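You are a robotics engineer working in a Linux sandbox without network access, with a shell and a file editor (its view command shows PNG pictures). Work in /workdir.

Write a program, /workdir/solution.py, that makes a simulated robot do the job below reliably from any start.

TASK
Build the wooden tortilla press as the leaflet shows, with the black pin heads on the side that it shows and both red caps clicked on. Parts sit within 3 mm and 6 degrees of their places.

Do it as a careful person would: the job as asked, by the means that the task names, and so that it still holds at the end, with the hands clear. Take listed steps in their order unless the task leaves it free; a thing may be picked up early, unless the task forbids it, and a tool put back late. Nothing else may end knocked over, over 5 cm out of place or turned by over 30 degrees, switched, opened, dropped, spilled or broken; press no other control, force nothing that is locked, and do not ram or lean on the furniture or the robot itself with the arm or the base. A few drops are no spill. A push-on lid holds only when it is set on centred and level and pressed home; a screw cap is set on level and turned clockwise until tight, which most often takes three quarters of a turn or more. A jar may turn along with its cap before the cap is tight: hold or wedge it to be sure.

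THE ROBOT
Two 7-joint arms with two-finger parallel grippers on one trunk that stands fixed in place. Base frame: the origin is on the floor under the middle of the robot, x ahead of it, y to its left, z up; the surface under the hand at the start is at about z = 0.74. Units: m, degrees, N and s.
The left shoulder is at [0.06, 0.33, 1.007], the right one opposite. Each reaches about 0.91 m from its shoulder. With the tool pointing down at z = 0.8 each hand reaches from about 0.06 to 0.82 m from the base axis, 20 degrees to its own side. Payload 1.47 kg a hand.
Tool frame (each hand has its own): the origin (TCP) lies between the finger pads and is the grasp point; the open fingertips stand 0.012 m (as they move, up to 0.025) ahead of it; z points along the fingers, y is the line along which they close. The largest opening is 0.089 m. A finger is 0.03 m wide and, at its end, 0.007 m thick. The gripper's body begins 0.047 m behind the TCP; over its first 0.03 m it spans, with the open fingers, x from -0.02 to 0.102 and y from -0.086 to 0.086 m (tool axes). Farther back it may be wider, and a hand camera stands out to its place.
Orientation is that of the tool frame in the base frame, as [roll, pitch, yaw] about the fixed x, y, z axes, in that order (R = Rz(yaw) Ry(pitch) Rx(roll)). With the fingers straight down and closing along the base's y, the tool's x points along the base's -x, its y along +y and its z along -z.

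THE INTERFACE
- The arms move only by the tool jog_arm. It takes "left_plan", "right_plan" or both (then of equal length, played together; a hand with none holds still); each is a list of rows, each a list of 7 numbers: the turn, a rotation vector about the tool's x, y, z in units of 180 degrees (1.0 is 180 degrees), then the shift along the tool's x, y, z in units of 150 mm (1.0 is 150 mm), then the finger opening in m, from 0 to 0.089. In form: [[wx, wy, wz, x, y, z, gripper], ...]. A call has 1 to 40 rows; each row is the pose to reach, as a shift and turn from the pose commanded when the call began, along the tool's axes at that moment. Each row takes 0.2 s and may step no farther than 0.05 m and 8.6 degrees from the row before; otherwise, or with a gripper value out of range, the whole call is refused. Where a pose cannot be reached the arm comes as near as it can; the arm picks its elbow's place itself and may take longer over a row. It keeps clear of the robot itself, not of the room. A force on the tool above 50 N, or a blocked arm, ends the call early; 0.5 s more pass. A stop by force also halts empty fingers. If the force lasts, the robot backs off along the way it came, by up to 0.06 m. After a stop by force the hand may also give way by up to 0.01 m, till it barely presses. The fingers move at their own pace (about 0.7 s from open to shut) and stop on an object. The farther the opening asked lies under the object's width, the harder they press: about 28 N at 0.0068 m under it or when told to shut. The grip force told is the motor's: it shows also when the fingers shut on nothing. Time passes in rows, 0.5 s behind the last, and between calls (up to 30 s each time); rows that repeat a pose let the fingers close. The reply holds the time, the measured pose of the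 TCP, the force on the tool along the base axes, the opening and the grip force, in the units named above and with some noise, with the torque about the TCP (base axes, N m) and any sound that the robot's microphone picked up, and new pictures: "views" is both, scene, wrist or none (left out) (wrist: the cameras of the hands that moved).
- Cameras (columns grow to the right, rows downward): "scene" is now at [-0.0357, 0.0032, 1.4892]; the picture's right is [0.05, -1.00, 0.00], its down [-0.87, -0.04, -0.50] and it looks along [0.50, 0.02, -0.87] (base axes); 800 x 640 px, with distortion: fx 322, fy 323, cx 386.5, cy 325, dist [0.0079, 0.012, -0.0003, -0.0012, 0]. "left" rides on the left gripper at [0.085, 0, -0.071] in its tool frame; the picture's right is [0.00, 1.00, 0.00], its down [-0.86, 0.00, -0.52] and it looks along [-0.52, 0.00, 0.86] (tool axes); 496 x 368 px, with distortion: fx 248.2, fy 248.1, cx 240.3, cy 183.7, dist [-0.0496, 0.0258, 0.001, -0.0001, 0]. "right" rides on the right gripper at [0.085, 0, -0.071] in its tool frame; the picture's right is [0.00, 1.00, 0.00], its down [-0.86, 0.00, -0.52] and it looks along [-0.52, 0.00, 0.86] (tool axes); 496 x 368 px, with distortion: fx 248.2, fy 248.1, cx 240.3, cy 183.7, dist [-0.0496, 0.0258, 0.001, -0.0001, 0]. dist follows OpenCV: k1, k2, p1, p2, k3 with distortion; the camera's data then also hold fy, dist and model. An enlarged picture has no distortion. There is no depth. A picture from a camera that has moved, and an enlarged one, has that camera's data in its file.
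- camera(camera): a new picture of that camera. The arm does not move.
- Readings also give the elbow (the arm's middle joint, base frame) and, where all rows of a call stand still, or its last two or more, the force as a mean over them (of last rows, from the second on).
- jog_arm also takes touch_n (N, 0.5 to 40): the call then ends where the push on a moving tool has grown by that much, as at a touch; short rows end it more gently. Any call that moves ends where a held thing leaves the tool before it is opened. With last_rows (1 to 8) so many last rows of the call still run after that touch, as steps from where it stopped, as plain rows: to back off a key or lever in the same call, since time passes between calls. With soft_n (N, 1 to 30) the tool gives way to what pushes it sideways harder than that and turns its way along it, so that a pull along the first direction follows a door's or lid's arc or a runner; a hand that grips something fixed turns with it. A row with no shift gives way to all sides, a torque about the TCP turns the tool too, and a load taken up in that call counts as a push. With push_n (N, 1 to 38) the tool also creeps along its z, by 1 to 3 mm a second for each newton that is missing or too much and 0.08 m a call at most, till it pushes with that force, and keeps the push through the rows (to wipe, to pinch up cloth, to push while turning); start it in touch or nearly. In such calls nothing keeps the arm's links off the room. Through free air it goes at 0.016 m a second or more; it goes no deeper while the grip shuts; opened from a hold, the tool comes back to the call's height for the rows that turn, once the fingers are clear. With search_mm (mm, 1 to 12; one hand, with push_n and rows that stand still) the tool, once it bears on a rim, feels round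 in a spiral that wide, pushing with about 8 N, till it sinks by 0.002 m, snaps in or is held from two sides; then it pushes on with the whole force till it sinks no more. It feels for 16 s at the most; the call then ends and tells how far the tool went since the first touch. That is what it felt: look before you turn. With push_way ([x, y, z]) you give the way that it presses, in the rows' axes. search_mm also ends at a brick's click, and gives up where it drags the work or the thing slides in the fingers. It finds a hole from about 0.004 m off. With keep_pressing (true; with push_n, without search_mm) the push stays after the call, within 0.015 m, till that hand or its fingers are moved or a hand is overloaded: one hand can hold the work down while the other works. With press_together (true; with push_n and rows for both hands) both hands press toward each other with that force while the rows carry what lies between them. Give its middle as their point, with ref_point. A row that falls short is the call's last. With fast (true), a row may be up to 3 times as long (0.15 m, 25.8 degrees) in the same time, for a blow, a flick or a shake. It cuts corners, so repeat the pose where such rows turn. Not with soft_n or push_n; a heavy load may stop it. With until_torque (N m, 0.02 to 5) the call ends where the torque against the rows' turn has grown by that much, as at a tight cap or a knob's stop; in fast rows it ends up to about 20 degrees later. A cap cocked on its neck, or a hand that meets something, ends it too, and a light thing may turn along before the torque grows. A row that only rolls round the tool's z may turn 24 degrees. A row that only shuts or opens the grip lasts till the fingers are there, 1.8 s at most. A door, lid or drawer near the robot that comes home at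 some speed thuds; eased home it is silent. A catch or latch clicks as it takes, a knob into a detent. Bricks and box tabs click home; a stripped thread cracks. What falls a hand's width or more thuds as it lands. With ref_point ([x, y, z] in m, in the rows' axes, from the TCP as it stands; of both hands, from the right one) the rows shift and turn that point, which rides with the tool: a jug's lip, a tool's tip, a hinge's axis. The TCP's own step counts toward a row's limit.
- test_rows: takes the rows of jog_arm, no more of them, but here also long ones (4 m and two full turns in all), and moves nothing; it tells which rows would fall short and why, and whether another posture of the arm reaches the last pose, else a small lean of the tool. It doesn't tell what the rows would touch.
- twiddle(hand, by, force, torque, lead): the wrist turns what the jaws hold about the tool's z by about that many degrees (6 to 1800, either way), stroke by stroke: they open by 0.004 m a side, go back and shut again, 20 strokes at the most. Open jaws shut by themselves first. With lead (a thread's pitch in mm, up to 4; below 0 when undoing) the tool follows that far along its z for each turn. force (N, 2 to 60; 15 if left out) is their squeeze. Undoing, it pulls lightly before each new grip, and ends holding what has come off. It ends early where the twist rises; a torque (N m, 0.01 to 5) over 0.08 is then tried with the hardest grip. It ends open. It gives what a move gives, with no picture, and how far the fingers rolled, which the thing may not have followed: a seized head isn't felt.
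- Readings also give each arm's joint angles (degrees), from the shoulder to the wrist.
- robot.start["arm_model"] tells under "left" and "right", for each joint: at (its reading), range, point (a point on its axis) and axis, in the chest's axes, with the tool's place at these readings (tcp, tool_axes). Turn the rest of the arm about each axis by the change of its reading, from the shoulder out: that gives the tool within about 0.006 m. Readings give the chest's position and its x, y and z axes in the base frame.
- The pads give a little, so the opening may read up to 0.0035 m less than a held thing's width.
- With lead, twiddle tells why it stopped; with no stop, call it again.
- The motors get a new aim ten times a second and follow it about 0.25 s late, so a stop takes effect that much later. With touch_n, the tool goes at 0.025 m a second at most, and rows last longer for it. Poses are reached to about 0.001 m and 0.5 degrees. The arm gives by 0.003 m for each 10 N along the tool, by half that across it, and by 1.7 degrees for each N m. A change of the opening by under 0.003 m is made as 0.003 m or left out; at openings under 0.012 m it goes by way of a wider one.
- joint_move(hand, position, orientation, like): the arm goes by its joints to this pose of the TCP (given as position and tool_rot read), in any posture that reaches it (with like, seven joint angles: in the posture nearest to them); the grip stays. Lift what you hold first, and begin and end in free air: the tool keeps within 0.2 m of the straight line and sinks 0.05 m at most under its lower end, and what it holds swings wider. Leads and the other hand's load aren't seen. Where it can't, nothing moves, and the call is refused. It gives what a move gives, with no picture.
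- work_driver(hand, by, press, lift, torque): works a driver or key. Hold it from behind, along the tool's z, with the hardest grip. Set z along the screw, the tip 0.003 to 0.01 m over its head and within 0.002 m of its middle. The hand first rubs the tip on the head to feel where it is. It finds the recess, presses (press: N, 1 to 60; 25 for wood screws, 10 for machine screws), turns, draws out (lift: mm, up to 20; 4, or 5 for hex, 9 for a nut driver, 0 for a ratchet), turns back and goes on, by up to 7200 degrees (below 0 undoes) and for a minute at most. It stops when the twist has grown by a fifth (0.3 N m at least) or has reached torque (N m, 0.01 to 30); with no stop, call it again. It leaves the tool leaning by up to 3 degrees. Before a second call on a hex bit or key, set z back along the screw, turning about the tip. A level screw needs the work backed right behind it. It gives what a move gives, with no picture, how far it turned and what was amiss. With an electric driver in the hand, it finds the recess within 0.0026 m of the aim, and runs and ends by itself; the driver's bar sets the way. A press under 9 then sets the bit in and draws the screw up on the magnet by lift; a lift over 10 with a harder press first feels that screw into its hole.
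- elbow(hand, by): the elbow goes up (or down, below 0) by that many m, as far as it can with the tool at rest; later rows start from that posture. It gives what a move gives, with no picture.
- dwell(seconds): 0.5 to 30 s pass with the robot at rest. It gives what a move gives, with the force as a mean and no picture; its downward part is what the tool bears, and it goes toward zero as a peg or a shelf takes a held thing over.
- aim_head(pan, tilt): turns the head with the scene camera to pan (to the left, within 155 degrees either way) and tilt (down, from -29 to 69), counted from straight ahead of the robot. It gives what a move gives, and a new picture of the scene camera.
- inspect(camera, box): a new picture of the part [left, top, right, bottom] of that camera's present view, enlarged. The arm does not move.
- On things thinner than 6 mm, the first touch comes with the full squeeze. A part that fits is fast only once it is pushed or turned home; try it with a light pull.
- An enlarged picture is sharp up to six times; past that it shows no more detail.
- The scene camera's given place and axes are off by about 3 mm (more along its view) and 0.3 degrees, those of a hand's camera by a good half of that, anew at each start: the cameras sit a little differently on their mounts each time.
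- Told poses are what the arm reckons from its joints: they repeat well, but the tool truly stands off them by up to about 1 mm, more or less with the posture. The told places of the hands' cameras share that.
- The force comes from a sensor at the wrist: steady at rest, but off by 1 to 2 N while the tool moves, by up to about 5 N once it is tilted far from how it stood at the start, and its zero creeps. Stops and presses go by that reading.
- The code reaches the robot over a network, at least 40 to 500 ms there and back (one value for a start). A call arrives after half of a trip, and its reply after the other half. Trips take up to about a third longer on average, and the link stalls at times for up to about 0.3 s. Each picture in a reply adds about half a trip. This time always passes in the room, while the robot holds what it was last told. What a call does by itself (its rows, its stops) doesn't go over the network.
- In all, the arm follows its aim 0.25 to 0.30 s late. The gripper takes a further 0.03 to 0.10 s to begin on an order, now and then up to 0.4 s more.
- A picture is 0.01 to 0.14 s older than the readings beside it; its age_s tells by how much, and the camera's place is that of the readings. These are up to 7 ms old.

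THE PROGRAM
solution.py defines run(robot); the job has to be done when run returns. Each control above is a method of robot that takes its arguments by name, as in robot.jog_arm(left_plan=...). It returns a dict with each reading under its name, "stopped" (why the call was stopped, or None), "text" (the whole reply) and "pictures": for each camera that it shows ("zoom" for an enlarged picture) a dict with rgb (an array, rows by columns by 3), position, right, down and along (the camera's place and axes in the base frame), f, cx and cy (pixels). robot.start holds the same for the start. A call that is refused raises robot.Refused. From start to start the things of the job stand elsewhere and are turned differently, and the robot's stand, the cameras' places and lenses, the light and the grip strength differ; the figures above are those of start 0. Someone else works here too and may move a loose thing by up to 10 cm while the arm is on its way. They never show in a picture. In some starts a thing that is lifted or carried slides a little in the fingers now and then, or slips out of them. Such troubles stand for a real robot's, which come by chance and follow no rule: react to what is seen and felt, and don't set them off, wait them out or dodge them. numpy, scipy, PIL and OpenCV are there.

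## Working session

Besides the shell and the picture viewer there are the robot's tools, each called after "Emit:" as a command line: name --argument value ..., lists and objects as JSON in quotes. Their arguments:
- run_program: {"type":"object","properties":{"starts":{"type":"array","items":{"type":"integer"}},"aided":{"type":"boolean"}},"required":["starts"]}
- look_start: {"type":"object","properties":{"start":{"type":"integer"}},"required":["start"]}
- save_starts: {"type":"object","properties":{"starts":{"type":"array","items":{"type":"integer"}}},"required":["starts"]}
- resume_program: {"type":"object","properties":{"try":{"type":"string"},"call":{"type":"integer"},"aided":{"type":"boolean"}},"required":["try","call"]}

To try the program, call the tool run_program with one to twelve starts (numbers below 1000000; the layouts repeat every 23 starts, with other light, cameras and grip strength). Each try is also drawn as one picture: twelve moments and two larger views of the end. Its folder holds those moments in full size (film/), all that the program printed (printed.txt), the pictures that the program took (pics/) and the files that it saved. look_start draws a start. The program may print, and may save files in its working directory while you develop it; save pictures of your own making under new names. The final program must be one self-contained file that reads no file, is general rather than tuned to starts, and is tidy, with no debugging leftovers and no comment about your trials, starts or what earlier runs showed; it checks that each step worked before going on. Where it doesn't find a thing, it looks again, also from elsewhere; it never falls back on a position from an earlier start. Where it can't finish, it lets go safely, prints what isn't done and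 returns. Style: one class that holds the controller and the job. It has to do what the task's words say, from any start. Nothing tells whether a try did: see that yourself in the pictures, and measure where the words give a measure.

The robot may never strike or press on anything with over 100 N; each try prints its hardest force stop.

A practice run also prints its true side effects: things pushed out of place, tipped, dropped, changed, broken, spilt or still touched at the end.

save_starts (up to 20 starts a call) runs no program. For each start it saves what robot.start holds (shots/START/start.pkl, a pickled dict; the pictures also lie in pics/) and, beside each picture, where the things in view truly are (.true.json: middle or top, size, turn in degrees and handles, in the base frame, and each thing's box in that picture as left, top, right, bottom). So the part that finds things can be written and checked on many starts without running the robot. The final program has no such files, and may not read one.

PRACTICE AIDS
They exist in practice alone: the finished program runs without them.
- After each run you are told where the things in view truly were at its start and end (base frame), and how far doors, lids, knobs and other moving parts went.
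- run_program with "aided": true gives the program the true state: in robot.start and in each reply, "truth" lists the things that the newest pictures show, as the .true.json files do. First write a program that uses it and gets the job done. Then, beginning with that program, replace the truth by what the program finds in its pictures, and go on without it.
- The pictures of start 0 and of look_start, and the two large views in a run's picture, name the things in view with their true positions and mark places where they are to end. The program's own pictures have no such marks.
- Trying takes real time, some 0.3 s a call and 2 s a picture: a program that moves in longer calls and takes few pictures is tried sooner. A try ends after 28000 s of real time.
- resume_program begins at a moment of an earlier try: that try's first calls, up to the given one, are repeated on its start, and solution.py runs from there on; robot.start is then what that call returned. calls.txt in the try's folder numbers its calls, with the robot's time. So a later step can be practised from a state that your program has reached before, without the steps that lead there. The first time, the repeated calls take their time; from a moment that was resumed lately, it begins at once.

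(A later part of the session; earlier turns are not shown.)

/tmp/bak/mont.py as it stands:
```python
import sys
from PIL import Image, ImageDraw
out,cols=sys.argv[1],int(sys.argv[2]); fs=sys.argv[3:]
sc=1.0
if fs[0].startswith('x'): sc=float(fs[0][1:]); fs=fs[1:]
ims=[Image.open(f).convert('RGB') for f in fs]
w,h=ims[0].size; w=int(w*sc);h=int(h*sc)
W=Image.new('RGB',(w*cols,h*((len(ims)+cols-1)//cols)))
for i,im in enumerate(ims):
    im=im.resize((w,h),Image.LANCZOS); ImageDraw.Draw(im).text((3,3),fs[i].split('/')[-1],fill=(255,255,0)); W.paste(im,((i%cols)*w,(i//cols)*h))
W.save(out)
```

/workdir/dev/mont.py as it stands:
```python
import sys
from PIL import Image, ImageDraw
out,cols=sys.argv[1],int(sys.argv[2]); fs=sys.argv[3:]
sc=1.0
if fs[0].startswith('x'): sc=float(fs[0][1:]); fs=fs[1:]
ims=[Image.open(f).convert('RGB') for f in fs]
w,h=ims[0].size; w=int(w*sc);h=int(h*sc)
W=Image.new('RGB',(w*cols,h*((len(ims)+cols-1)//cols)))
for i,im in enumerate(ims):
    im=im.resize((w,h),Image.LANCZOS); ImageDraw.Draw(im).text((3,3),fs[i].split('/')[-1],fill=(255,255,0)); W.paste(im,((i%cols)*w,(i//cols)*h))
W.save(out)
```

Emit:
run_program --starts '[147,148,149,150,151,152]'

```text
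start 147: the program ran to its end; ended at 781 s after 400 calls; force stops 0; side effects: none; picture: runs/030_start147/film.png
truly, at the start (base frame, m): press board middle [0.625, 0.019, 0.754], turned -87.0 degrees; short hinge post middle [0.848, 0.008, 0.776], turned 134.0 degrees; short hinge post middle [0.735, 0.3, 0.776], turned 109.0 degrees; tall lever post middle [0.405, 0.248, 0.789], turned 166.0 degrees; tall lever post middle [0.724, 0.398, 0.789], turned -121.0 degrees; painted press lid middle [0.714, -0.211, 0.762], turned -58.0 degrees; press lever middle [0.735, -0.378, 0.752], turned 87.0 degrees; steel pin middle [0.648, 0.321, 0.756], turned 28.0 degrees; steel pin middle [0.595, 0.293, 0.756], turned 28.0 degrees; red end cap middle [0.789, 0.047, 0.749], turned -18.0 degrees; red end cap middle [0.774, 0.347, 0.749], turned 125.0 degrees; leaflet middle [0.353, -0.008, 0.873], turned 94.0 degrees; pin rest middle [0.623, 0.303, 0.748], turned 117.0 degrees; parts block middle [0.67, 0.17, 0.753], turned 90.0 degrees
truly, at the end (base frame, m): press board middle [0.626, 0.016, 0.754], turned -86.0 degrees; short hinge post middle [0.525, 0.033, 0.78], turned 94.0 degrees; short hinge post middle [0.528, -0.016, 0.78], turned -85.0 degrees; tall lever post middle [0.728, -0.001, 0.793], turned -86.0 degrees; tall lever post middle [0.724, 0.048, 0.793], turned -86.0 degrees; painted press lid middle [0.609, 0.015, 0.79], turned 94.0 degrees; press lever middle [0.613, 0.015, 0.824], turned 94.0 degrees; steel pin middle [0.527, 0.012, 0.799], turned 4.0 degrees; steel pin middle [0.726, 0.027, 0.823], turned 5.0 degrees; red end cap middle [0.53, -0.035, 0.799], turned 4.0 degrees; red end cap middle [0.73, -0.02, 0.823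], turned -175.0 degrees
Setback: the cap slipped out of the fingers.
The press is built.

start 148: the program ran to its end; ended at 755 s after 423 calls; force stops 0; side effects: none; picture: runs/030_start148/film.png
truly, at the start (base frame, m): press board middle [0.568, -0.063, 0.754], turned -90.0 degrees; short hinge post middle [0.735, -0.161, 0.776], turned 135.0 degrees; short hinge post middle [0.545, -0.281, 0.776], turned 147.0 degrees; tall lever post middle [0.735, -0.099, 0.789], turned 145.0 degrees; tall lever post middle [0.491, -0.142, 0.777], turned 90.0 degrees; painted press lid middle [0.611, 0.158, 0.762], turned 111.0 degrees; press lever middle [0.619, 0.411, 0.752], turned -74.0 degrees; steel pin middle [0.616, -0.403, 0.756], turned -157.0 degrees; steel pin middle [0.671, -0.379, 0.756], turned -157.0 degrees; red end cap middle [0.506, -0.383, 0.749], turned -65.0 degrees; red end cap middle [0.41, -0.139, 0.749], turned -135.0 degrees; parts block middle [0.58, -0.221, 0.753], turned -90.0 degrees; pin rest middle [0.643, -0.387, 0.748], turned -67.0 degrees
truly, at the end (base frame, m): press board middle [0.572, -0.063, 0.754], turned -90.0 degrees; short hinge post middle [0.672, -0.087, 0.78], turned 90.0 degrees; short hinge post middle [0.672, -0.038, 0.78], turned 90.0 degrees; tall lever post middle [0.472, -0.088, 0.793], turned 90.0 degrees; tall lever post middle [0.472, -0.039, 0.793], turned -90.0 degrees; painted press lid middle [0.589, -0.063, 0.79], turned -90.0 degrees; press lever middle [0.588, -0.063, 0.824], turned -90.0 degrees; steel pin middle [0.473, -0.066, 0.823], turned -180.0 degrees; steel pin middle [0.671, -0.066, 0.799], turned -180.0 degrees; red end cap middle [0.473, -0.019, 0.823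], turned 0.0 degrees; red end cap middle [0.671, -0.019, 0.799], turned 0.0 degrees
Setback: the tall post slipped out of the fingers.
The press is built.

start 149: the program ran to its end; ended at 1136 s after 563 calls; force stops 0; side effects: none; picture: runs/030_start149/film.png
truly, at the start (base frame, m): press board middle [0.39, -0.033, 0.754], turned -88.0 degrees; short hinge post middle [0.57, -0.221, 0.749], turned 132.0 degrees; short hinge post middle [0.598, 0.055, 0.776], turned -122.0 degrees; tall lever post middle [0.415, -0.437, 0.789], turned 166.0 degrees; tall lever post middle [0.59, -0.128, 0.789], turned 157.0 degrees; painted press lid middle [0.534, 0.223, 0.762], turned -119.0 degrees; press lever middle [0.332, 0.31, 0.752], turned -13.0 degrees; steel pin middle [0.54, -0.303, 0.756], turned 4.0 degrees; steel pin middle [0.6, -0.298, 0.756], turned -177.0 degrees; red end cap middle [0.341, -0.389, 0.749], turned -113.0 degrees; red end cap middle [0.34, -0.237, 0.749], turned -167.0 degrees; parts block middle [0.427, -0.165, 0.753], turned -91.0 degrees; pin rest middle [0.569, -0.295, 0.748], turned -86.0 degrees
truly, at the end (base frame, m): press board middle [0.391, -0.027, 0.754], turned -88.0 degrees; short hinge post middle [0.491, 0.001, 0.78], turned 92.0 degrees; short hinge post middle [0.493, -0.047, 0.78], turned 92.0 degrees; tall lever post middle [0.291, -0.006, 0.793], turned -87.0 degrees; tall lever post middle [0.293, -0.056, 0.793], turned -88.0 degrees; painted press lid middle [0.41, -0.026, 0.79], turned -88.0 degrees; press lever middle [0.406, -0.025, 0.824], turned -87.0 degrees; steel pin middle [0.292, -0.034, 0.823], turned 2.0 degrees; steel pin middle [0.491, -0.026, 0.799], turned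 -178.0 degrees; red end cap middle [0.29, 0.013, 0.823], turned 2.0 degrees; red end cap middle [0.49, 0.021, 0.799], turned -178.0 degrees
Setback: the short post slipped out of the fingers.
Setback: the fingers did not get hold of the short post.
Setback: the lid slipped out of the fingers.
Setback: the cap slipped out of the fingers.
Setback: the cap slipped out of the fingers.
Setback: the lever slipped out of the fingers.
Setback: the cap is not where it was.
The press is built.

start 150: the program ran to its end; ended at 628 s after 363 calls; force stops 0; side effects: none; picture: runs/030_start150/film.png
truly, at the start (base frame, m): press board middle [0.664, -0.007, 0.754], turned -72.0 degrees; short hinge post middle [0.502, -0.237, 0.776], turned -19.0 degrees; short hinge post middle [0.449, -0.205, 0.776], turned -64.0 degrees; tall lever post middle [0.728, -0.263, 0.789], turned -175.0 degrees; tall lever post middle [0.755, -0.318, 0.789], turned 45.0 degrees; painted press lid middle [0.698, 0.239, 0.762], turned -75.0 degrees; press lever middle [0.579, 0.461, 0.752], turned -85.0 degrees; steel pin middle [0.608, -0.278, 0.756], turned 177.0 degrees; steel pin middle [0.668, -0.282, 0.756], turned 177.0 degrees; red end cap middle [0.469, 0.053, 0.749], turned 43.0 degrees; red end cap middle [0.539, -0.314, 0.749], turned 83.0 degrees; parts block middle [0.63, -0.17, 0.753], turned -90.0 degrees; pin rest middle [0.639, -0.276, 0.748], turned -94.0 degrees
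truly, at the end (base frame, m): press board middle [0.666, -0.008, 0.754], turned -72.0 degrees; short hinge post middle [0.769, 0.0, 0.78], turned 107.0 degrees; short hinge post middle [0.754, 0.046, 0.78], turned -72.0 degrees; tall lever post middle [0.578, -0.061, 0.793], turned -72.0 degrees; tall lever post middle [0.563, -0.015, 0.793], turned 108.0 degrees; painted press lid middle [0.683, -0.002, 0.79], turned -73.0 degrees; press lever middle [0.68, -0.005, 0.824], turned -73.0 degrees; steel pin middle [0.762, 0.02, 0.799], turned -162.0 degrees; steel pin middle [0.572, -0.041, 0.823], turned -162.0 degrees; red end cap middle [0.748, 0.065, 0.799], turned -162.0 degrees; red end cap middle [0.558, 0.004, 0.823], turned -162.0 degrees
The press is built.

start 151: the program ran to its end; ended at 927 s after 474 calls; force stops 0; side effects: none; picture: runs/030_start151/film.png
truly, at the start (base frame, m): press board middle [0.7, 0.123, 0.754], turned 96.0 degrees; short hinge post middle [0.808, 0.533, 0.776], turned -46.0 degrees; short hinge post middle [0.362, 0.325, 0.776], turned -23.0 degrees; tall lever post middle [0.497, 0.288, 0.789], turned 119.0 degrees; tall lever post middle [0.726, 0.441, 0.789], turned -43.0 degrees; painted press lid middle [0.678, -0.106, 0.762], turned -88.0 degrees; press lever middle [0.695, -0.381, 0.752], turned -176.0 degrees; steel pin middle [0.636, 0.428, 0.756], turned 7.0 degrees; steel pin middle [0.576, 0.422, 0.756], turned 7.0 degrees; red end cap middle [0.83, 0.321, 0.749], turned -36.0 degrees; red end cap middle [0.734, 0.366, 0.749], turned 144.0 degrees; leaflet middle [0.385, 0.016, 0.873], turned 79.0 degrees; pin rest middle [0.606, 0.42, 0.748], turned 97.0 degrees; parts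 block middle [0.67, 0.27, 0.753], turned 90.0 degrees
truly, at the end (base frame, m): press board middle [0.701, 0.128, 0.754], turned 98.0 degrees; short hinge post middle [0.606, 0.089, 0.78], turned -82.0 degrees; short hinge post middle [0.598, 0.138, 0.78], turned -82.0 degrees; tall lever post middle [0.803, 0.12, 0.793], turned -82.0 degrees; tall lever post middle [0.796, 0.168, 0.793], turned -81.0 degrees; painted press lid middle [0.685, 0.125, 0.79], turned 98.0 degrees; press lever middle [0.687, 0.127, 0.824], turned 99.0 degrees; steel pin middle [0.602, 0.116, 0.799], turned 9.0 degrees; steel pin middle [0.798, 0.149, 0.824], turned -179.0 degrees; red end cap middle [0.805, 0.102, 0.825], turned -171.0 degrees; red end cap middle [0.609, 0.07, 0.799], turned 9.0 degrees
Setback: the short post is not where it was.
The press is built.

start 152: the program ran to its end; ended at 688 s after 386 calls; force stops 0; side effects: none; picture: runs/030_start152/film.png
truly, at the start (base frame, m): press board middle [0.41, -0.021, 0.754], turned -91.0 degrees; short hinge post middle [0.613, -0.363, 0.776], turned 50.0 degrees; short hinge post middle [0.249, -0.197, 0.776], turned -139.0 degrees; tall lever post middle [0.639, -0.162, 0.789], turned -126.0 degrees; tall lever post middle [0.569, -0.02, 0.789], turned -175.0 degrees; painted press lid middle [0.432, 0.188, 0.762], turned -172.0 degrees; press lever middle [0.533, 0.446, 0.752], turned 112.0 degrees; steel pin middle [0.449, -0.309, 0.756], turned -180.0 degrees; steel pin middle [0.509, -0.309, 0.756], turned -180.0 degrees; red end cap middle [0.31, -0.319, 0.749], turned 114.0 degrees; red end cap middle [0.671, -0.238, 0.749], turned -178.0 degrees; parts block middle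 [0.43, -0.17, 0.753], turned -90.0 degrees; pin rest middle [0.479, -0.305, 0.748], turned -90.0 degrees; leaflet middle [0.741, 0.11, 0.873], turned -92.0 degrees
truly, at the end (base frame, m): press board middle [0.412, -0.022, 0.754], turned -92.0 degrees; short hinge post middle [0.513, -0.001, 0.78], turned 89.0 degrees; short hinge post middle [0.511, -0.05, 0.78], turned -92.0 degrees; tall lever post middle [0.313, 0.006, 0.793], turned -92.0 degrees; tall lever post middle [0.312, -0.044, 0.793], turned 88.0 degrees; painted press lid middle [0.43, -0.023, 0.79], turned -92.0 degrees; press lever middle [0.427, -0.023, 0.824], turned -92.0 degrees; steel pin middle [0.312, -0.022, 0.823], turned 179.0 degrees; steel pin middle [0.511, -0.028, 0.799], turned 178.0 degrees; red end cap middle [0.513, 0.019, 0.799], turned -2.0 degrees; red end cap middle [0.314, 0.025, 0.824], turned -2.0 degrees
Setback: the tall post slipped out of the fingers.
The press is built.
```

View /workdir/runs/029_start144/film.png

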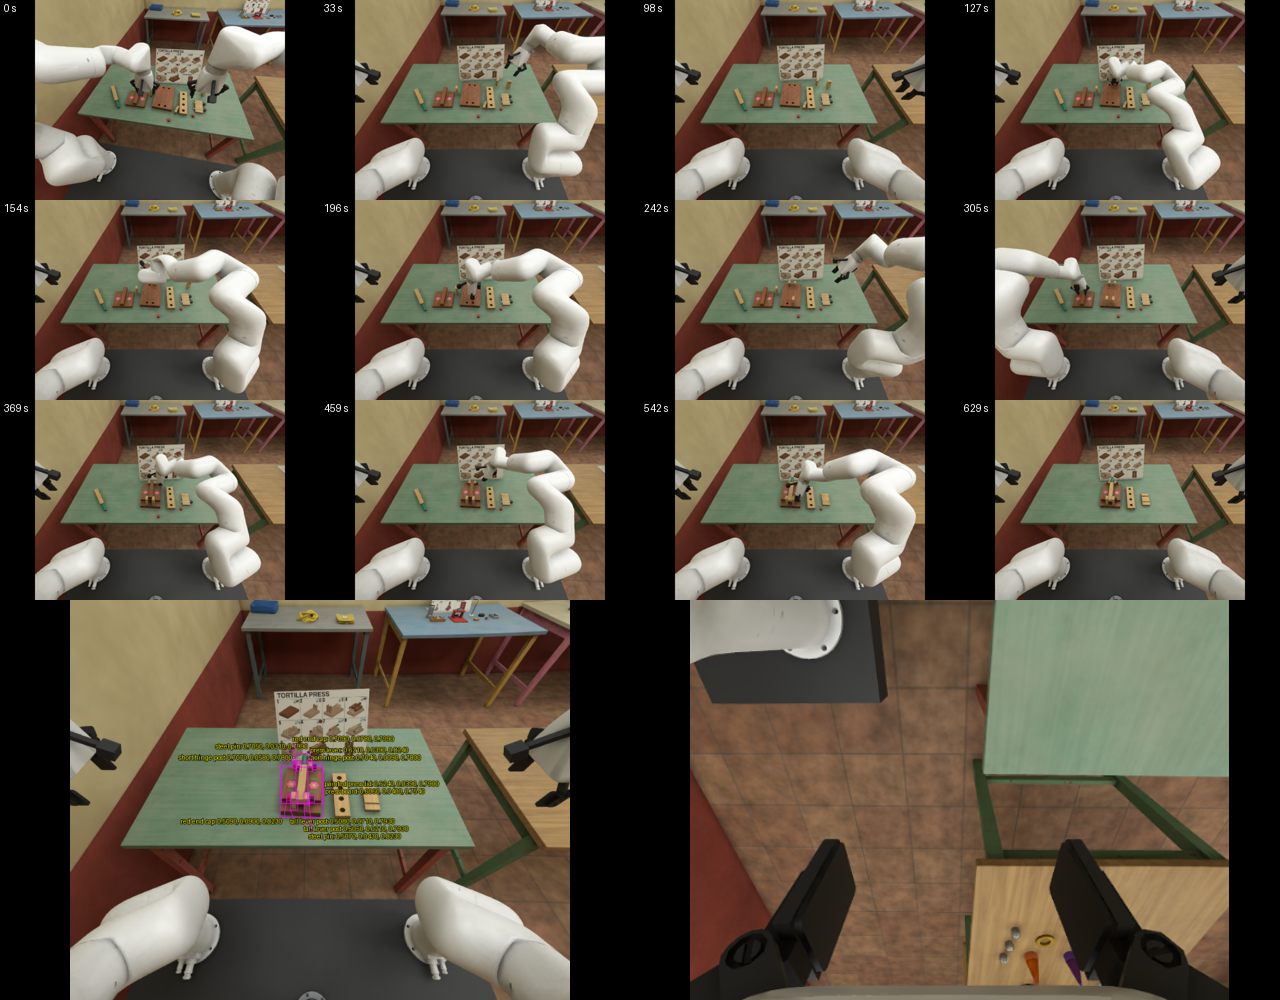

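```bash
cd /workdir; ls runs/030_start151; ls runs/030_start151/film; ls runs/030_start151/pics | tail -12; grep -n "^[A-Z_]* *=" solution.py | head -70
```

```text
calls.txt
film
film.png
pics
printed.txt
solution.py
00_0s.png
01_29s.png
02_104s.png
03_180s.png
04_225s.png
05_290s.png
06_366s.png
07_454s.png
08_565s.png
09_661s.png
10_820s.png
11_927s.png
503_scene.json
503_scene.png
504_zoom.json
504_zoom.png
505_zoom.json
505_zoom.png
506_zoom.json
506_zoom.png
508_zoom.json
508_zoom.png
511_zoom.json
511_zoom.png
15:MM = 1e-3
16:TABLE = 0.74
17:HANDS = ("left", "right")
202:SHAPES = {
334:ANY = (-999, 999)
335:SHUT_TIPS = 24 * MM
357:LEANS = (0, -10, 10, -20, 20, -30, 30, -42, 42)
358:GRIPS = {
389:ON_EDGE = shift(0, -15 * MM) @ turn(X, 42) @ shift(0, 15 * MM)
420:SHOVES = shove_set()
421:PUSHES = {"pin": push_set(-18, 1), "cap": push_set(18, -1)}
422:FINGER_GAP = 7 * MM
423:LIFT = np.outer([0.02, 0.045, 0.075, 0.11], Z)
424:HALF_TURNS = np.array([turn(Z, 0), turn(Z, 180)])
425:LIKE_POSES = {"short post": HALF_TURNS, "tall post": HALF_TURNS, "lid": HALF_TURNS[:1],
455:PROBES = np.array([(0, 0)] * 2 + [(r * np.cos(a), r * np.sin(a)) for r in (1.2, 2.4)
463:TINTS = np.float32([(0, -0.01, 0.04, 0.045, 0.7), (0.33, -0.23, 0.045, 0.065, 1),
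467:BLUER = 0.15
470:EVIDENCE = np.float32([(1, 0, 0, 0, 0, 0, 0),
608:STEPS = np.arange(-32, 33)
728:LIES = {kind: [lie(kind)] for kind in SHAPES}
736:GROOVES = [half @ frame(np.array([x, -34.7, 16.5]) * MM, X, Y)
739:STEADY_LIES = {"short post": [0, 0, 0, 0, 1, 2, 3], "tall post": [0, 0, 0, 0, 1, 2, 3], "pin": [1],
742:SLOPES = np.array(sorted(itertools.product((0, -0.12, 0.12, -0.25, 0.25, -0.45, 0.45), repeat=2),
744:LOOSE_THINGS = [["lid"], ["block"], ["lever"], ["rest"], ["pin"] * 2,
747:PLAY = {"short post": ((0.4, 0.4, 0.15), (0.6, 0.6, 1)),
755:GIRTH = 46 * MM
756:LINK_FRAMES = [0, 0, 1, 1, 1, 2, 3, 3]
757:LINKS = np.array([((0, 0), (-10, 10), (0, 245)), ((12, 32), (-10, 28), (240, 275)),
762:RAISES = np.radians([(0, -up, 0, fold, 0, up - fold, 0) for up, fold in (
764:DOWN = turn(Y, 180)
766:ROUNDS = 14
```

View /workdir/runs/030_start151/film.png

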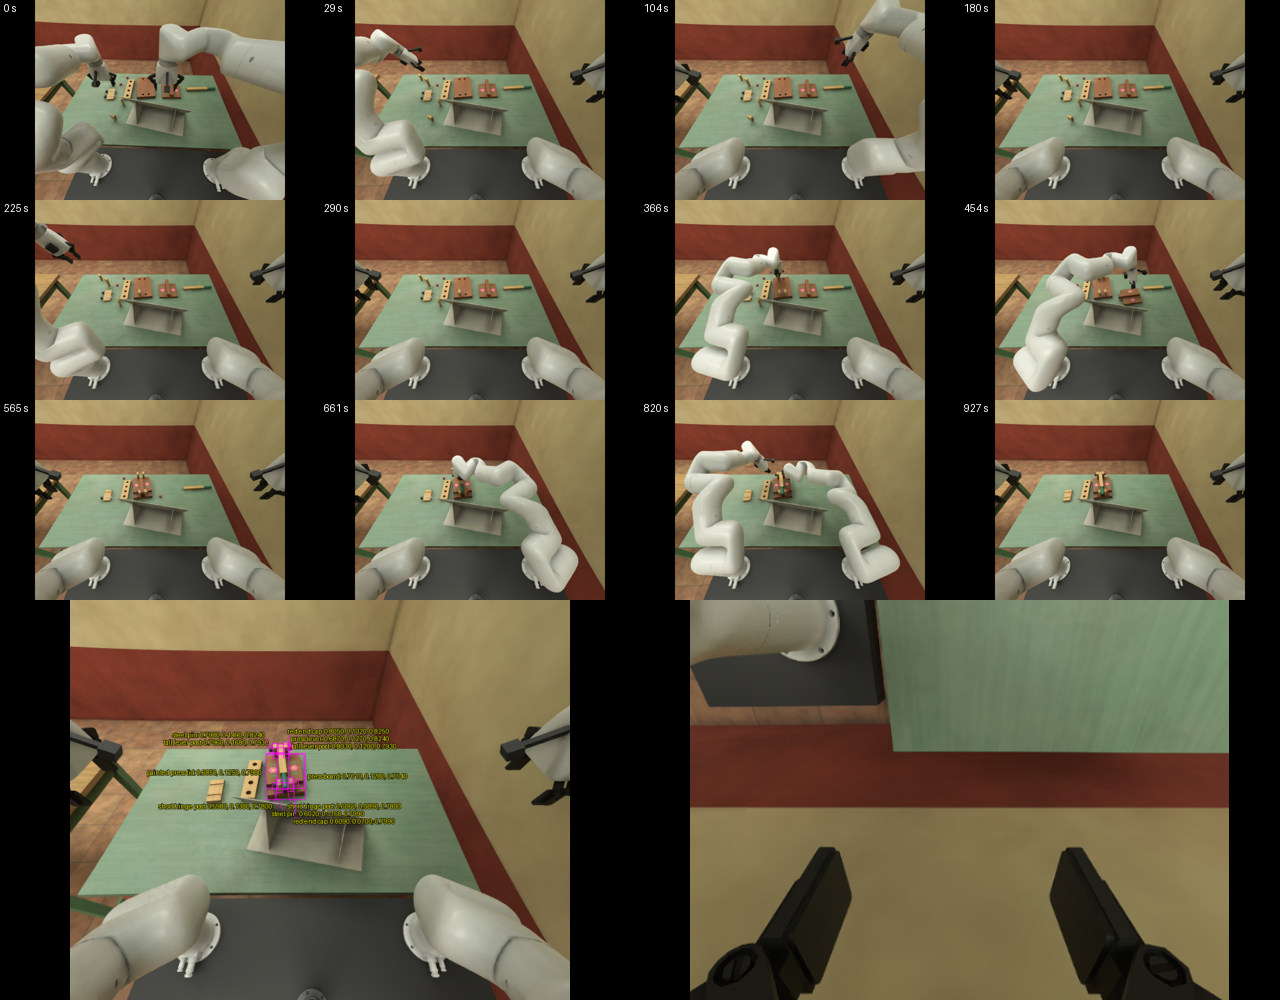

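```bash
cd /workdir/dev; cat > /tmp/chk.py <<'E'
import numpy as np
# board, short x2, tall x2, lid, lever, pin x2, cap x2 : (x,y,z,turn), y of the pins at the start
D={
141:([(.575,-.056,.754,-105),(.666,-.106,.78,74),(.679,-.059,.78,-105),(.485,-.005,.793,76),(.473,-.053,.793,75),(.594,-.061,.79,-105),(.59,-.059,.824,-105),(.671,-.086,.799,164),(.478,-.032,.823,164),(.491,.013,.823,164),(.684,-.04,.799,164)],-.342),
142:([(.713,-.045,.754,89),(.612,-.067,.78,89),(.614,-.018,.78,-91),(.812,-.072,.793,-91),(.813,-.023,.793,89),(.696,-.045,.79,89),(.7,-.045,.824,89),(.813,-.045,.823,179),(.614,-.04,.799,-1),(.812,-.092,.823,179),(.612,-.087,.799,179)],.273),
143:([(.699,.026,.754,83),(.603,.063,.78,-97),(.597,.015,.78,-98),(.801,.037,.793,83),(.795,-.011,.793,83),(.682,.028,.79,83),(.686,.027,.824,83),(.799,.016,.823,173),(.601,.042,.799,173),(.793,-.031,.823,-7),(.595,-.005,.799,173)],.376),
144:([(.606,.04,.754,-93),(.704,.009,.78,86),(.707,.058,.78,-94),(.508,.071,.793,87),(.505,.021,.793,-93),(.624,.039,.79,-94),(.621,.039,.824,-93),(.507,.043,.823,177),(.705,.031,.799,176),(.509,.09,.823,177),(.709,.078,.799,-4)],-.251),
145:([(.411,.091,.754,-82),(.514,.08,.78,98),(.507,.128,.78,-83),(.309,.101,.793,98),(.316,.053,.793,-82),(.43,.093,.79,-82),(.425,.093,.824,-82),(.312,.074,.823,-172),(.511,.101,.799,-172),(.306,.121,.823,-172),(.504,.148,.799,8)],-.2),
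146:([(.556,-.012,.754,-90),(.657,-.036,.78,90),(.657,.013,.78,90),(.457,-.036,.793,-90),(.457,.013,.793,90),(.575,-.011,.79,-90),(.572,-.012,.824,-90),(.656,-.015,.799,180),(.457,-.015,.823,180),(.457,.032,.823,0),(.657,.032,.799,180)],-.325),
147:([(.626,.016,.754,-86),(.525,.033,.78,94),(.528,-.016,.78,-85),(.728,-.001,.793,-86),(.724,.048,.793,-86),(.609,.015,.79,94),(.613,.015,.824,94),(.527,.012,.799,4),(.726,.027,.823,5),(.53,-.035,.799,4),(.73,-.02,.823,-175)],.321),
148:([(.572,-.063,.754,-90),(.672,-.087,.78,90),(.672,-.038,.78,90),(.472,-.088,.793,90),(.472,-.039,.793,-90),(.589,-.063,.79,-90),(.588,-.063,.824,-90),(.473,-.066,.823,-180),(.671,-.066,.799,-180),(.473,-.019,.823,0),(.671,-.019,.799,0)],-.403),
149:([(.391,-.027,.754,-88),(.491,.001,.78,92),(.493,-.047,.78,92),(.291,-.006,.793,-87),(.293,-.056,.793,-88),(.41,-.026,.79,-88),(.406,-.025,.824,-87),(.292,-.034,.823,2),(.491,-.026,.799,-178),(.29,.013,.823,2),(.49,.021,.799,-178)],-.303),
150:([(.666,-.008,.754,-72),(.769,0,.78,107),(.754,.046,.78,-72),(.578,-.061,.793,-72),(.563,-.015,.793,108),(.683,-.002,.79,-73),(.68,-.005,.824,-73),(.762,.02,.799,-162),(.572,-.041,.823,-162),(.748,.065,.799,-162),(.558,.004,.823,-162)],-.278),
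151:([(.701,.128,.754,98),(.606,.089,.78,-82),(.598,.138,.78,-82),(.803,.12,.793,-82),(.796,.168,.793,-81),(.685,.125,.79,98),(.687,.127,.824,99),(.602,.116,.799,9),(.798,.149,.824,-179),(.805,.102,.825,-171),(.609,.07,.799,9)],.428),
152:([(.412,-.022,.754,-92),(.513,-.001,.78,89),(.511,-.05,.78,-92),(.313,.006,.793,-92),(.312,-.044,.793,88),(.43,-.023,.79,-92),(.427,-.023,.824,-92),(.312,-.022,.823,179),(.511,-.028,.799,178),(.513,.019,.799,-2),(.314,.025,.824,-2)],-.309),
}
names="s- s+ t- t+ lid lever hpin lpin hcap lcap".split()
rows={}
for s,(d,py) in D.items():
    d=np.array(d,float); b=d[0]
    a=np.radians(b[3]); v=np.array([np.cos(a),np.sin(a)]); v*=np.sign(v[1]*(py-b[1]))
    u=np.array([v[1],-v[0]]); u*=np.sign(u@(d[1:3,:2].mean(0)-b[:2]))
    L=np.c_[(d[1:,:2]-b[:2])@u,(d[1:,:2]-b[:2])@v,d[1:,2]-b[2]]*1000
    o=list(np.argsort(L[:2,1]))+list(2+np.argsort(L[2:4,1]))+[4,5]+list(6+np.argsort(L[6:8,2]))+list(8+np.argsort(L[8:10,2]))
    L=L[o]; rows[s]=L
    ang=[(x-b[3]+90)%180-90 for x in d[1:7,3]]
    ax=[np.degrees(np.arctan2(np.hypot(*(L[8+i]-L[6+i])[[0,2]]),-(L[8+i]-L[6+i])[1])) for i in (0,1)]
    print(s,"wood turn max",np.abs(ang).max(),"pin axes off",np.round(ax,1),"pin-cap",np.round([np.linalg.norm(L[8+i]-L[6+i]) for i in (0,1)],1))
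M=np.median(list(rows.values()),0)
for n,m in zip(names,M): print(n,np.round(m,1))
for s,L in rows.items(): 
    e=np.linalg.norm(L-M,axis=1); print(s,"largest offset %.1f mm"%e.max(),names[e.argmax()])
E
python /tmp/chk.py; sed -n 195,262p ../solution.py; P=../runs/030_start151/pics; python mont.py /tmp/m151.png 3 $P/504_zoom.png $P/505_zoom.png $P/506_zoom.png $P/508_zoom.png $P/511_zoom.png; cmp ../solution.py ../runs/030_start151/solution.py && cmp ../solution.py ../runs/029_start141/solution.py && echo same
```

```text
141 wood turn max 1.0 pin axes off [0.8 1.1] pin-cap [47.8 46.8]
142 wood turn max 0.0 pin axes off [1.4 0.2] pin-cap [47. 47.]
143 wood turn max 1.0 pin axes off [0.3 0.3] pin-cap [47.4 47.4]
144 wood turn max 1.0 pin axes off [1.9 0.6] pin-cap [47.2 47. ]
145 wood turn max 1.0 pin axes off [0.5 0.7] pin-cap [47.5 47.4]
146 wood turn max 0.0 pin axes off [1.2 0. ] pin-cap [47. 47.]
147 wood turn max 1.0 pin axes off [0.3 0.9] pin-cap [47.1 47.2]
148 wood turn max 0.0 pin axes off [0. 0.] pin-cap [47. 47.]
149 wood turn max 1.0 pin axes off [0.8 0.4] pin-cap [47. 47.]
150 wood turn max 1.0 pin axes off [0.7 0.7] pin-cap [47.1 47.1]
151 wood turn max 1.0 pin axes off [0.7 1.3] pin-cap [46.5 47.5]
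152 wood turn max 1.0 pin axes off [0.4 1.3] pin-cap [47.  47.1]
s- [100.2 -24.3  26. ]
s+ [100.2  24.4  26. ]
t- [-99.8 -24.8  39. ]
t+ [-99.6  24.3  39. ]
lid [18.  -0.1 36. ]
lever [14.6 -0.  70. ]
hpin [99.5  3.  45. ]
lpin [-99.8   3.   69. ]
hcap [100.1 -44.   45. ]
lcap [-99.5 -44.2  69. ]
141 largest offset 1.6 mm lid
142 largest offset 1.6 mm lever
143 largest offset 1.7 mm lever
144 largest offset 1.6 mm s+
145 largest offset 1.3 mm hpin
146 largest offset 1.4 mm lever
147 largest offset 2.0 mm lcap
148 largest offset 1.4 mm lever
149 largest offset 1.5 mm lever
150 largest offset 1.5 mm lever
151 largest offset 4.5 mm lpin
152 largest offset 1.2 mm t+
def post(height, bore_height):
    return shape([block((-17, 17), (-9, 9), (24, height), PALE),
                  block((-7.5, 7.5), (-7.5, 7.5), (0, 24), PALE)], bore(0, bore_height, 9))


# The press's frame is the board's: x toward the hinge, the pin heads toward -y. Posts, lid and
# lever share these axes. A pin's z runs from under its head to its tip, a cap's into its mouth.
SHAPES = {
    "board": shape([block((-125, 125), (-80, 80), (0, 28), BROWN)],
                   [square_mark(np.array([x, y, 28]), 8.05)
                    for x in (-100, 100) for y in (-24.8, 24.8)]),
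    "short post": post(72, 56),
    "tall post": post(98, 80),
    "lid": shape([block((-70, 114), (-15, 15), (20, 44), BROWN),
                  block((-78, 82), (-80, 80), (0, 20), BROWN),
                  paintwork((-19, 19), (28, 66), 20, RED),
                  paintwork((-19, 19), (-66, -28), 20, RED)], bore(100, 32, 15)),
    "lever": shape([block((-117, 70), (-15, 15), (0, 24), PALE),
                    lathe([(70, 9), (95, 11.5), (132, 11.5), (141, 8), (145, 3)], TEAL, X,
                          (0, 0, 12))], bore(-100, 12, 15)),
    "pin": shape([lathe([(-18, 8), (-15, 11), (0, 11)], DARK),
                  lathe([(0, 4), (77.7, 4), (79, 2.7)], GREY)]),
    "cap": shape([lathe([(0, 11), (15, 11), (18, 8)], RED)],
                 [round_mark(0 * Z, -Z, 4.4)] * 2 + [groove(10.7, 11)]),
    "block": shape([block((-115, 115), (-30, 30), (0, 26), PALE)],
                   [round_mark(np.array([x, 0, 26]), Z, 11.2) for x in (-87, -29, 29, 87)]),
    "rest": shape([block((-60, 60), (-30, 30), (0, 17), PALE)]),
    "leaflet": shape([block((-2, 0), (-210, 210), (0, 304), PAPER, turn(Y, -30)),
                      block((-190, -2), (-210, 210), (0, 2), PAPER)]),
    "open fingers": shape([block((-14.2, 14.8), sorted((s * y0, s * y1)), zs, DARK) for s in (-1, 1)
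                           for y0, y1, zs in ((44.4, 47.2, (-26, 10.4)), (47.2, 52.7, (-1, 11)))]),
}


def hand_boxes(opening):
    """Boxes (x, y, z ranges in mm, tool frame) that hold the gripper; its fingers come first."""
    inner = opening / MM / 2
    link = inner - 9
    tip = np.sqrt(55 ** 2 - link ** 2) - 30
    elbow = 74 - 0.1 * (tip - 12) + 0.55 * (inner - 22)
    sides = [((-15, 15), (inner, inner + 7), (tip - 38, tip)),
             ((-15, 15), (inner + 7, inner + 13), (tip - 38, tip - 10)),
             ((-17, 17), (inner, inner + 19), (tip - 62, tip - 34)),
             ((-17, 17), (inner + 19, inner + 37), (-75, tip - 48)),
             ((-8, 8), (40, elbow), (-90, tip - 63))]
    boxes = [(x, sorted(s * np.array(y)), z) for x, y, z in sides for s in (-1, 1)]
    boxes += [((-22, 28), (-56, 56), (-80, -48)), ((-38, 38), (-55, 55), (-150, -80)),
              ((-53, -30), (-22, 22), (-118, -80)), ((70, 106), (-15, 15), (-99, -64)),
              ((36, 75), (-6, 6), (-122, -88))]
    return np.array(boxes, float) * MM


# ---------------------------------------------------------------- boxes and cameras

def solids(things):
    """The boxes of these things, as poses and half sizes."""
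    if not things:
        return np.zeros((0, 4, 4)), np.zeros((0, 3))
    return (np.concatenate([t.pose @ t.shape.poses for t in things]),
            np.concatenate([t.shape.halves for t in things]))


def box_set(ranges):
    """Poses and half sizes of boxes that are given by their x, y and z ranges."""
    return frame(ranges.mean(-1), Y, Z), (ranges[..., 1] - ranges[..., 0]) / 2


def box_gaps(poses_a, halves_a, poses_b, halves_b):
same
```

```bash
cd /workdir/dev; wc -l *.py | tail -40; grep -n "    def " ../solution.py
```

```text
    38 lab.py
    34 m1.py
    25 m2.py
    17 m3.py
    44 meas.py
    11 mont.py
   356 motion.py
   196 plan.py
    11 q.py
    16 r1.py
    16 r2.py
    20 r3.py
     8 r4.py
    19 replay.py
    28 rp.py
   294 sight.py
    14 t1.py
    21 t2.py
    44 t3.py
    29 t4.py
    24 t5.py
    25 t6.py
    12 t7.py
    27 t8.py
    35 t9.py
     5 tr.py
    36 util.py
     6 v1.py
    15 v2.py
    14 v3.py
    15 v4.py
    15 v5.py
   419 vision.py
    34 w1.py
     9 w2.py
    23 w3.py
    19 w4.py
    16 w5.py
    16 z1.py
  3329 total
340:    def grips(halves, patch, span, angles, cost):
341:        def bounds(approach):
442:    def pin_and_cap(x, z, guides):
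596:    def in_picture(ways):
772:    def __init__(self, robot):
793:    def tool(self, hand):
798:    def joints(self, hand):
801:    def force(self, hand):
804:    def width(self, hand):
808:    def need(condition, trouble):
812:    def take_in(self, reply):
828:    def read_arm(self, model):
839:    def chain(self, hand, joints):
854:    def solve(self, hand, poses, swivel=0.0, seeds=None):
895:    def link_boxes(self, hand, joints):
898:        def link(origin, z, toward):
909:    def body(self, hand):
919:    def obstacles(self, hand, without=()):
938:    def hand_room(self, hand, tools, opening, obstacles):
947:    def arm_room(self, hand, joints, obstacles):
950:    def path_room(self, hand, joints, obstacles):
960:    def route(self, hand, goal):
997:    def swing(self, hand, goal):
1014:    def travel(self, hand, goal):
1021:    def jog(self, hand, goal, step=0.02, rest=0, **options):
1033:    def set_fingers(self, hand, opening):
1038:    def park(self, hand):
1045:    def postures(self, hand, tools, opening, obstacles, offsets=()):
1073:    def viewpoint(self, hand, target, sights, distances):
1104:    def camera_pose(picture):
1108:    def shoot(self, camera, points=None, margin=0.02):
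1125:    def make_view(self, camera, picture):
1142:    def calibrate(self, view):
1154:    def find_table(self, view):
1164:    def inside_table(self, points):
1171:    def weigh(self, view):
1176:    def settle(self, kind, lie, spots, bare=False):
1196:    def guesses(self, views, kind, lie):
1228:    def lying_freedom(self, thing, mm, degrees, tilt=0.4):
1238:    def rate(self, views, things):
1244:    def adopt(self, views, thing):
1257:    def leanings(self, views, thing):
1270:    def find(self, views, kinds, known):
1287:            def merit(t):
1302:    def review_seats(self, views):
1323:    def explain(self, views, known=()):
1358:    def align(self, scenes, close_views):
1370:    def overlook(self, x, y):
1384:    def survey(self):
1420:    def seated(self):
1423:    def others(self, *things):
1426:    def loose(self, *kinds):
1429:    def move_press(self, pose):
1434:    def measure_press(self, views, mm, degrees, doubtful=None):
1452:    def grip_freedom(self, hand, part, mm, degrees):
1457:    def holds_as_meant(self, hand, part):
1464:    def measure_load(self, hand):
1488:    def look_at_seat(self, hand, seat, mm, degrees, doubtful=None):
1501:    def look_at_part(self, hand, part, mm):
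1524:    def stances(self, hand, part, grips, poses, offsets, wanted=True, gap=FINGER_GAP):
1543:    def way_in(self, seat):
1549:    def hand_on_side(self, side):
1553:    def part_room(self, part, poses):
1557:    def free_places(self, part, count):
1571:    def move(option, grip, put, place, seat=None):
1573:        def stance(found, k):
1581:    def cost(self, move):
1585:    def stopovers(self, part, options, slack):
1611:    def best_move(self, parts, step):
1640:    def can_take(self, part, things):
1648:    def in_the_way(self, part):
1657:    def plan(self, step):
1670:    def slides(self, part):
1696:    def best_shove(self, part):
1720:    def withdraw(self, hand):
1727:    def roomy_opening(self, hand, part, width, tools, gaps):
1733:    def let_go(self, hand):
1739:    def carrying_station(self, hand, tool, joints):
1748:    def take(self, move):
1776:    def bring(self, hand, place):
1786:    def set_down(self, hand, stance):
1801:    def shove(self, kind):
1815:    def put_aside(self, hand):
1828:    def place_of(self, seat):
1833:    def come_to(self, hand, seat, joints, way):
1841:    def feel_for_hole(self, hand, way):
1847:    def insert(self, move):
1854:        def aim(back, aside=seat.aside):
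1858:        def left():
1894:    def prop(self, seat):
1918:    def squeeze(self, seat, limit):
1925:        def advance(hand):
1928:        def press(steps, count):
1945:    def press_home(self, seat):
1954:    def check_seat(self, hand, seat):
1964:    def clear_hands(self):
1976:    def build(self):
2002:    def undone(self):
2006:    def give_up(self):
2020:    def run(self):
```

View /tmp/m151.png

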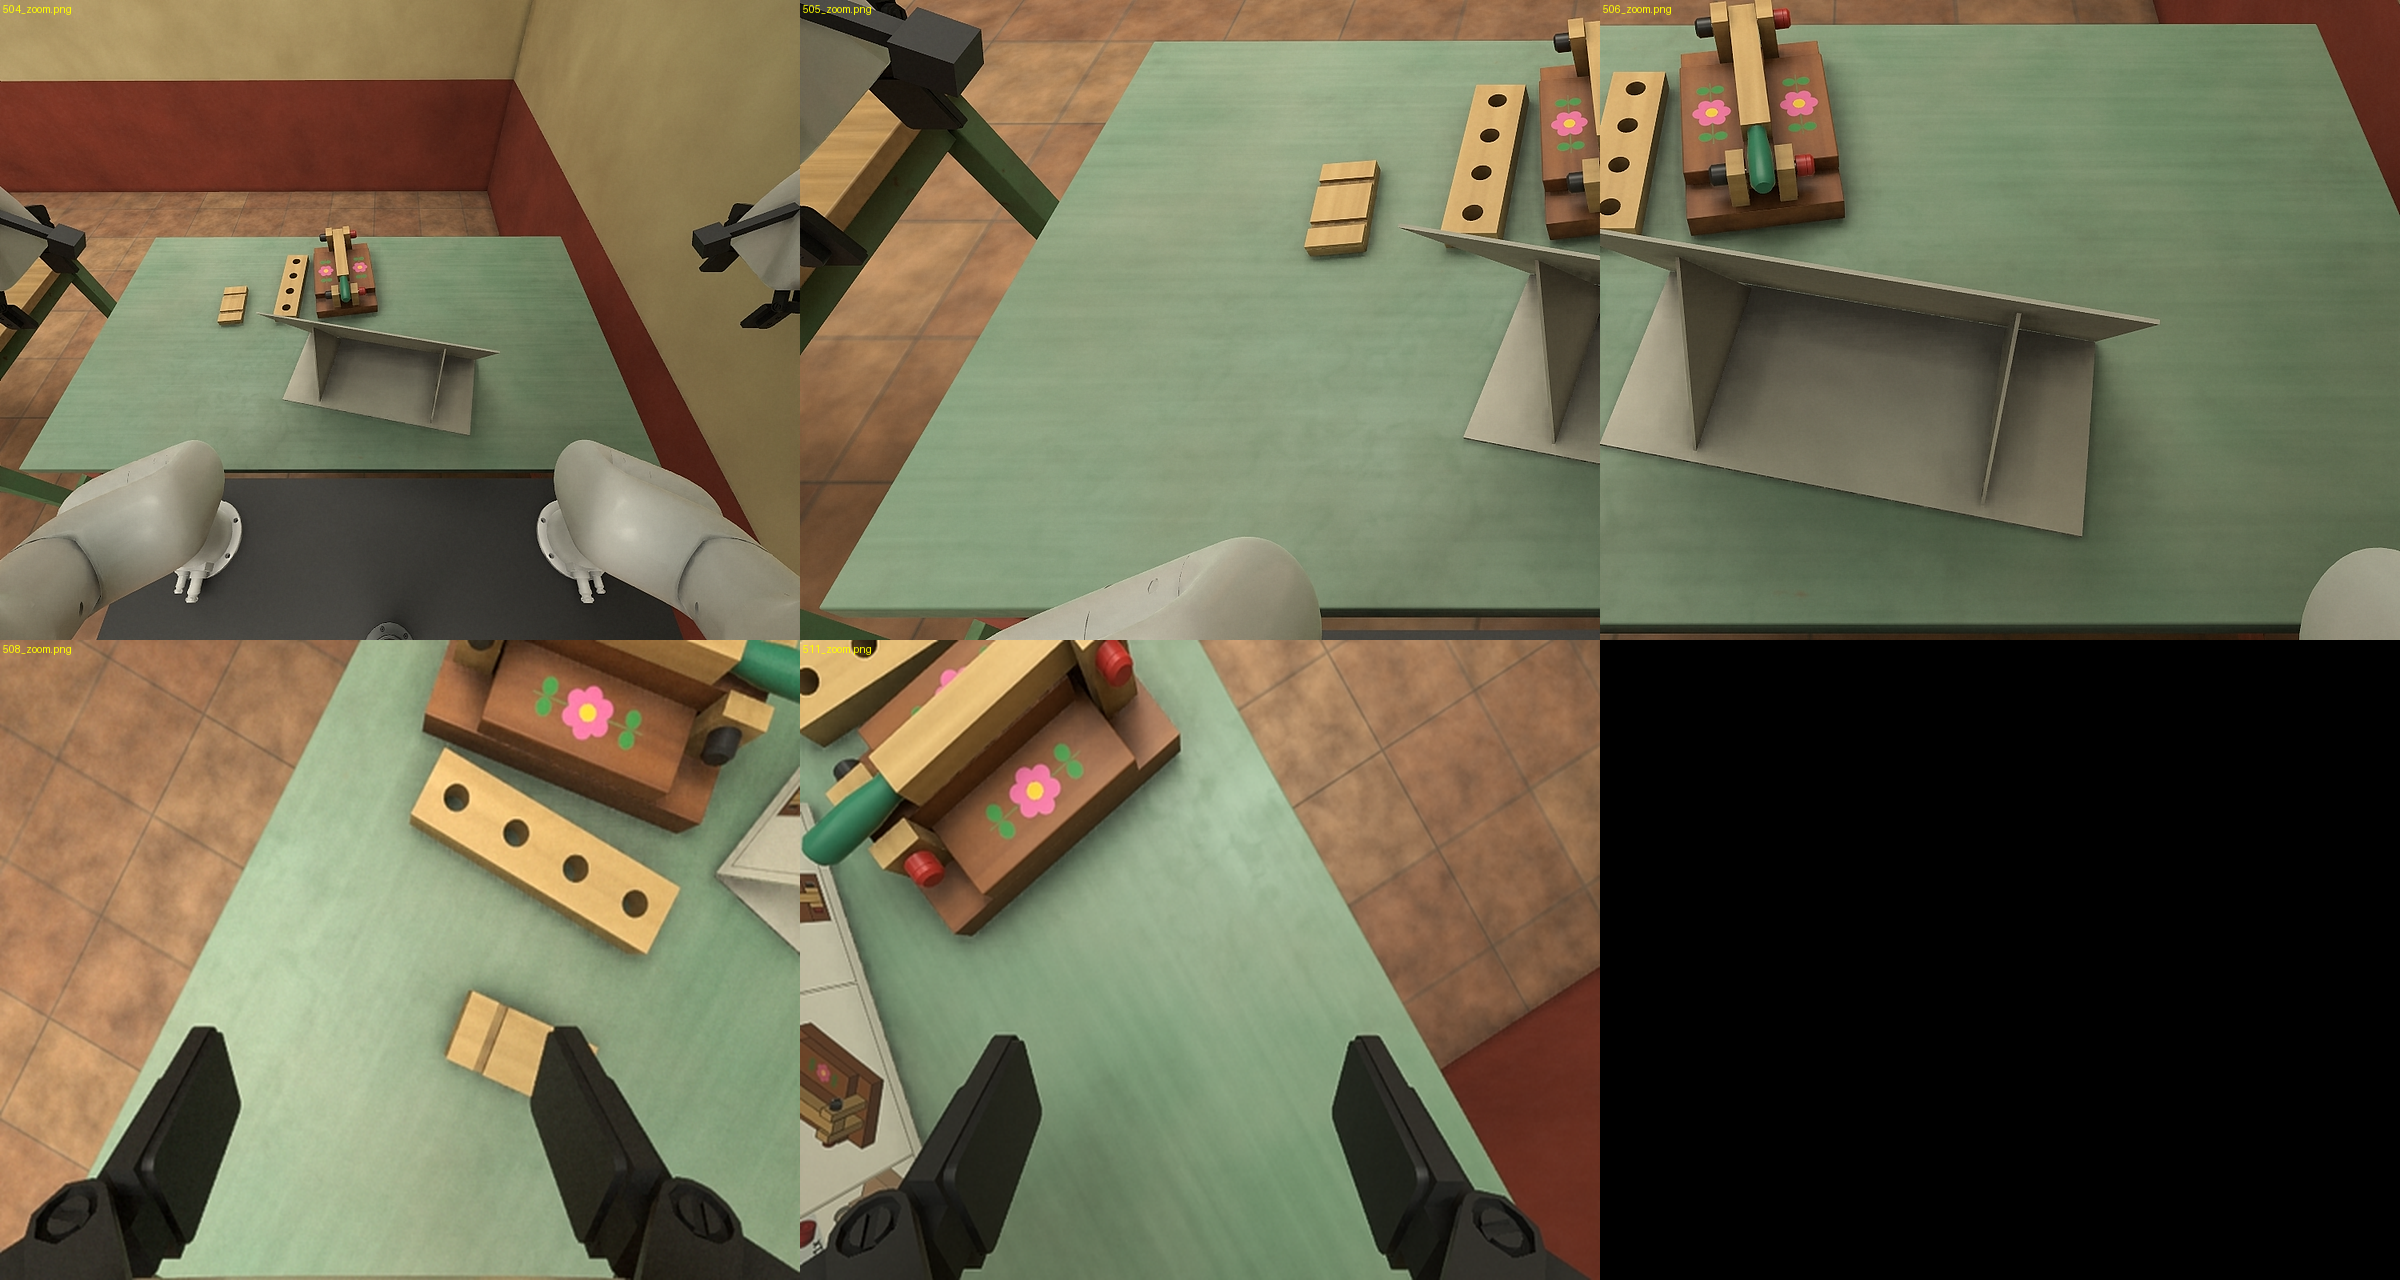

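```bash
cd /workdir; tail -75 runs/030_start151/calls.txt | cut -c1-200
```

```text
400 822.5 s jog_arm
401 824.3 s jog_arm
402 826.7 s jog_arm
403 826.8 s inspect
404 827.0 s inspect
405 828.0 s jog_arm
406 830.8 s jog_arm
407 832.0 s jog_arm
408 833.2 s jog_arm
409 834.4 s jog_arm
410 835.5 s jog_arm
411 836.7 s jog_arm
412 837.9 s jog_arm
413 839.1 s jog_arm
414 840.3 s jog_arm
415 841.5 s jog_arm
416 842.7 s jog_arm
417 843.9 s jog_arm
418 845.0 s jog_arm
419 846.2 s jog_arm
420 847.4 s jog_arm
421 848.6 s jog_arm
422 849.8 s jog_arm
423 851.0 s jog_arm
424 852.8 s jog_arm
425 854.0 s jog_arm
426 855.1 s jog_arm
427 856.5 s jog_arm
428 856.6 s inspect
429 858.0 s jog_arm
430 860.3 s joint_move
431 862.5 s joint_move
432 864.7 s joint_move
433 867.0 s joint_move
434 867.0 s inspect
435 869.4 s jog_arm
436 871.2 s jog_arm
437 873.6 s jog_arm
438 874.8 s jog_arm
439 876.0 s jog_arm
440 877.2 s jog_arm
441 878.4 s jog_arm
442 879.5 s jog_arm
443 880.7 s jog_arm
444 881.9 s jog_arm
445 883.1 s jog_arm
446 884.3 s jog_arm
447 885.5 s jog_arm
448 886.7 s jog_arm
449 887.9 s jog_arm
450 889.1 s jog_arm
451 890.2 s jog_arm
452 891.4 s jog_arm
453 893.2 s jog_arm
454 894.4 s jog_arm
455 895.8 s jog_arm
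456 897.0 s jog_arm
457 898.4 s jog_arm
458 900.0 s jog_arm
459 902.4 s joint_move
460 904.0 s jog_arm
461 906.6 s joint_move
462 908.6 s joint_move
463 909.6 s jog_arm
464 910.6 s jog_arm
465 911.7 s aim_head
466 911.8 s inspect
467 912.1 s inspect
468 912.5 s inspect
469 918.5 s joint_move
470 918.5 s inspect
471 921.0 s joint_move
472 923.9 s joint_move
473 924.0 s inspect
474 927.0 s joint_move
```

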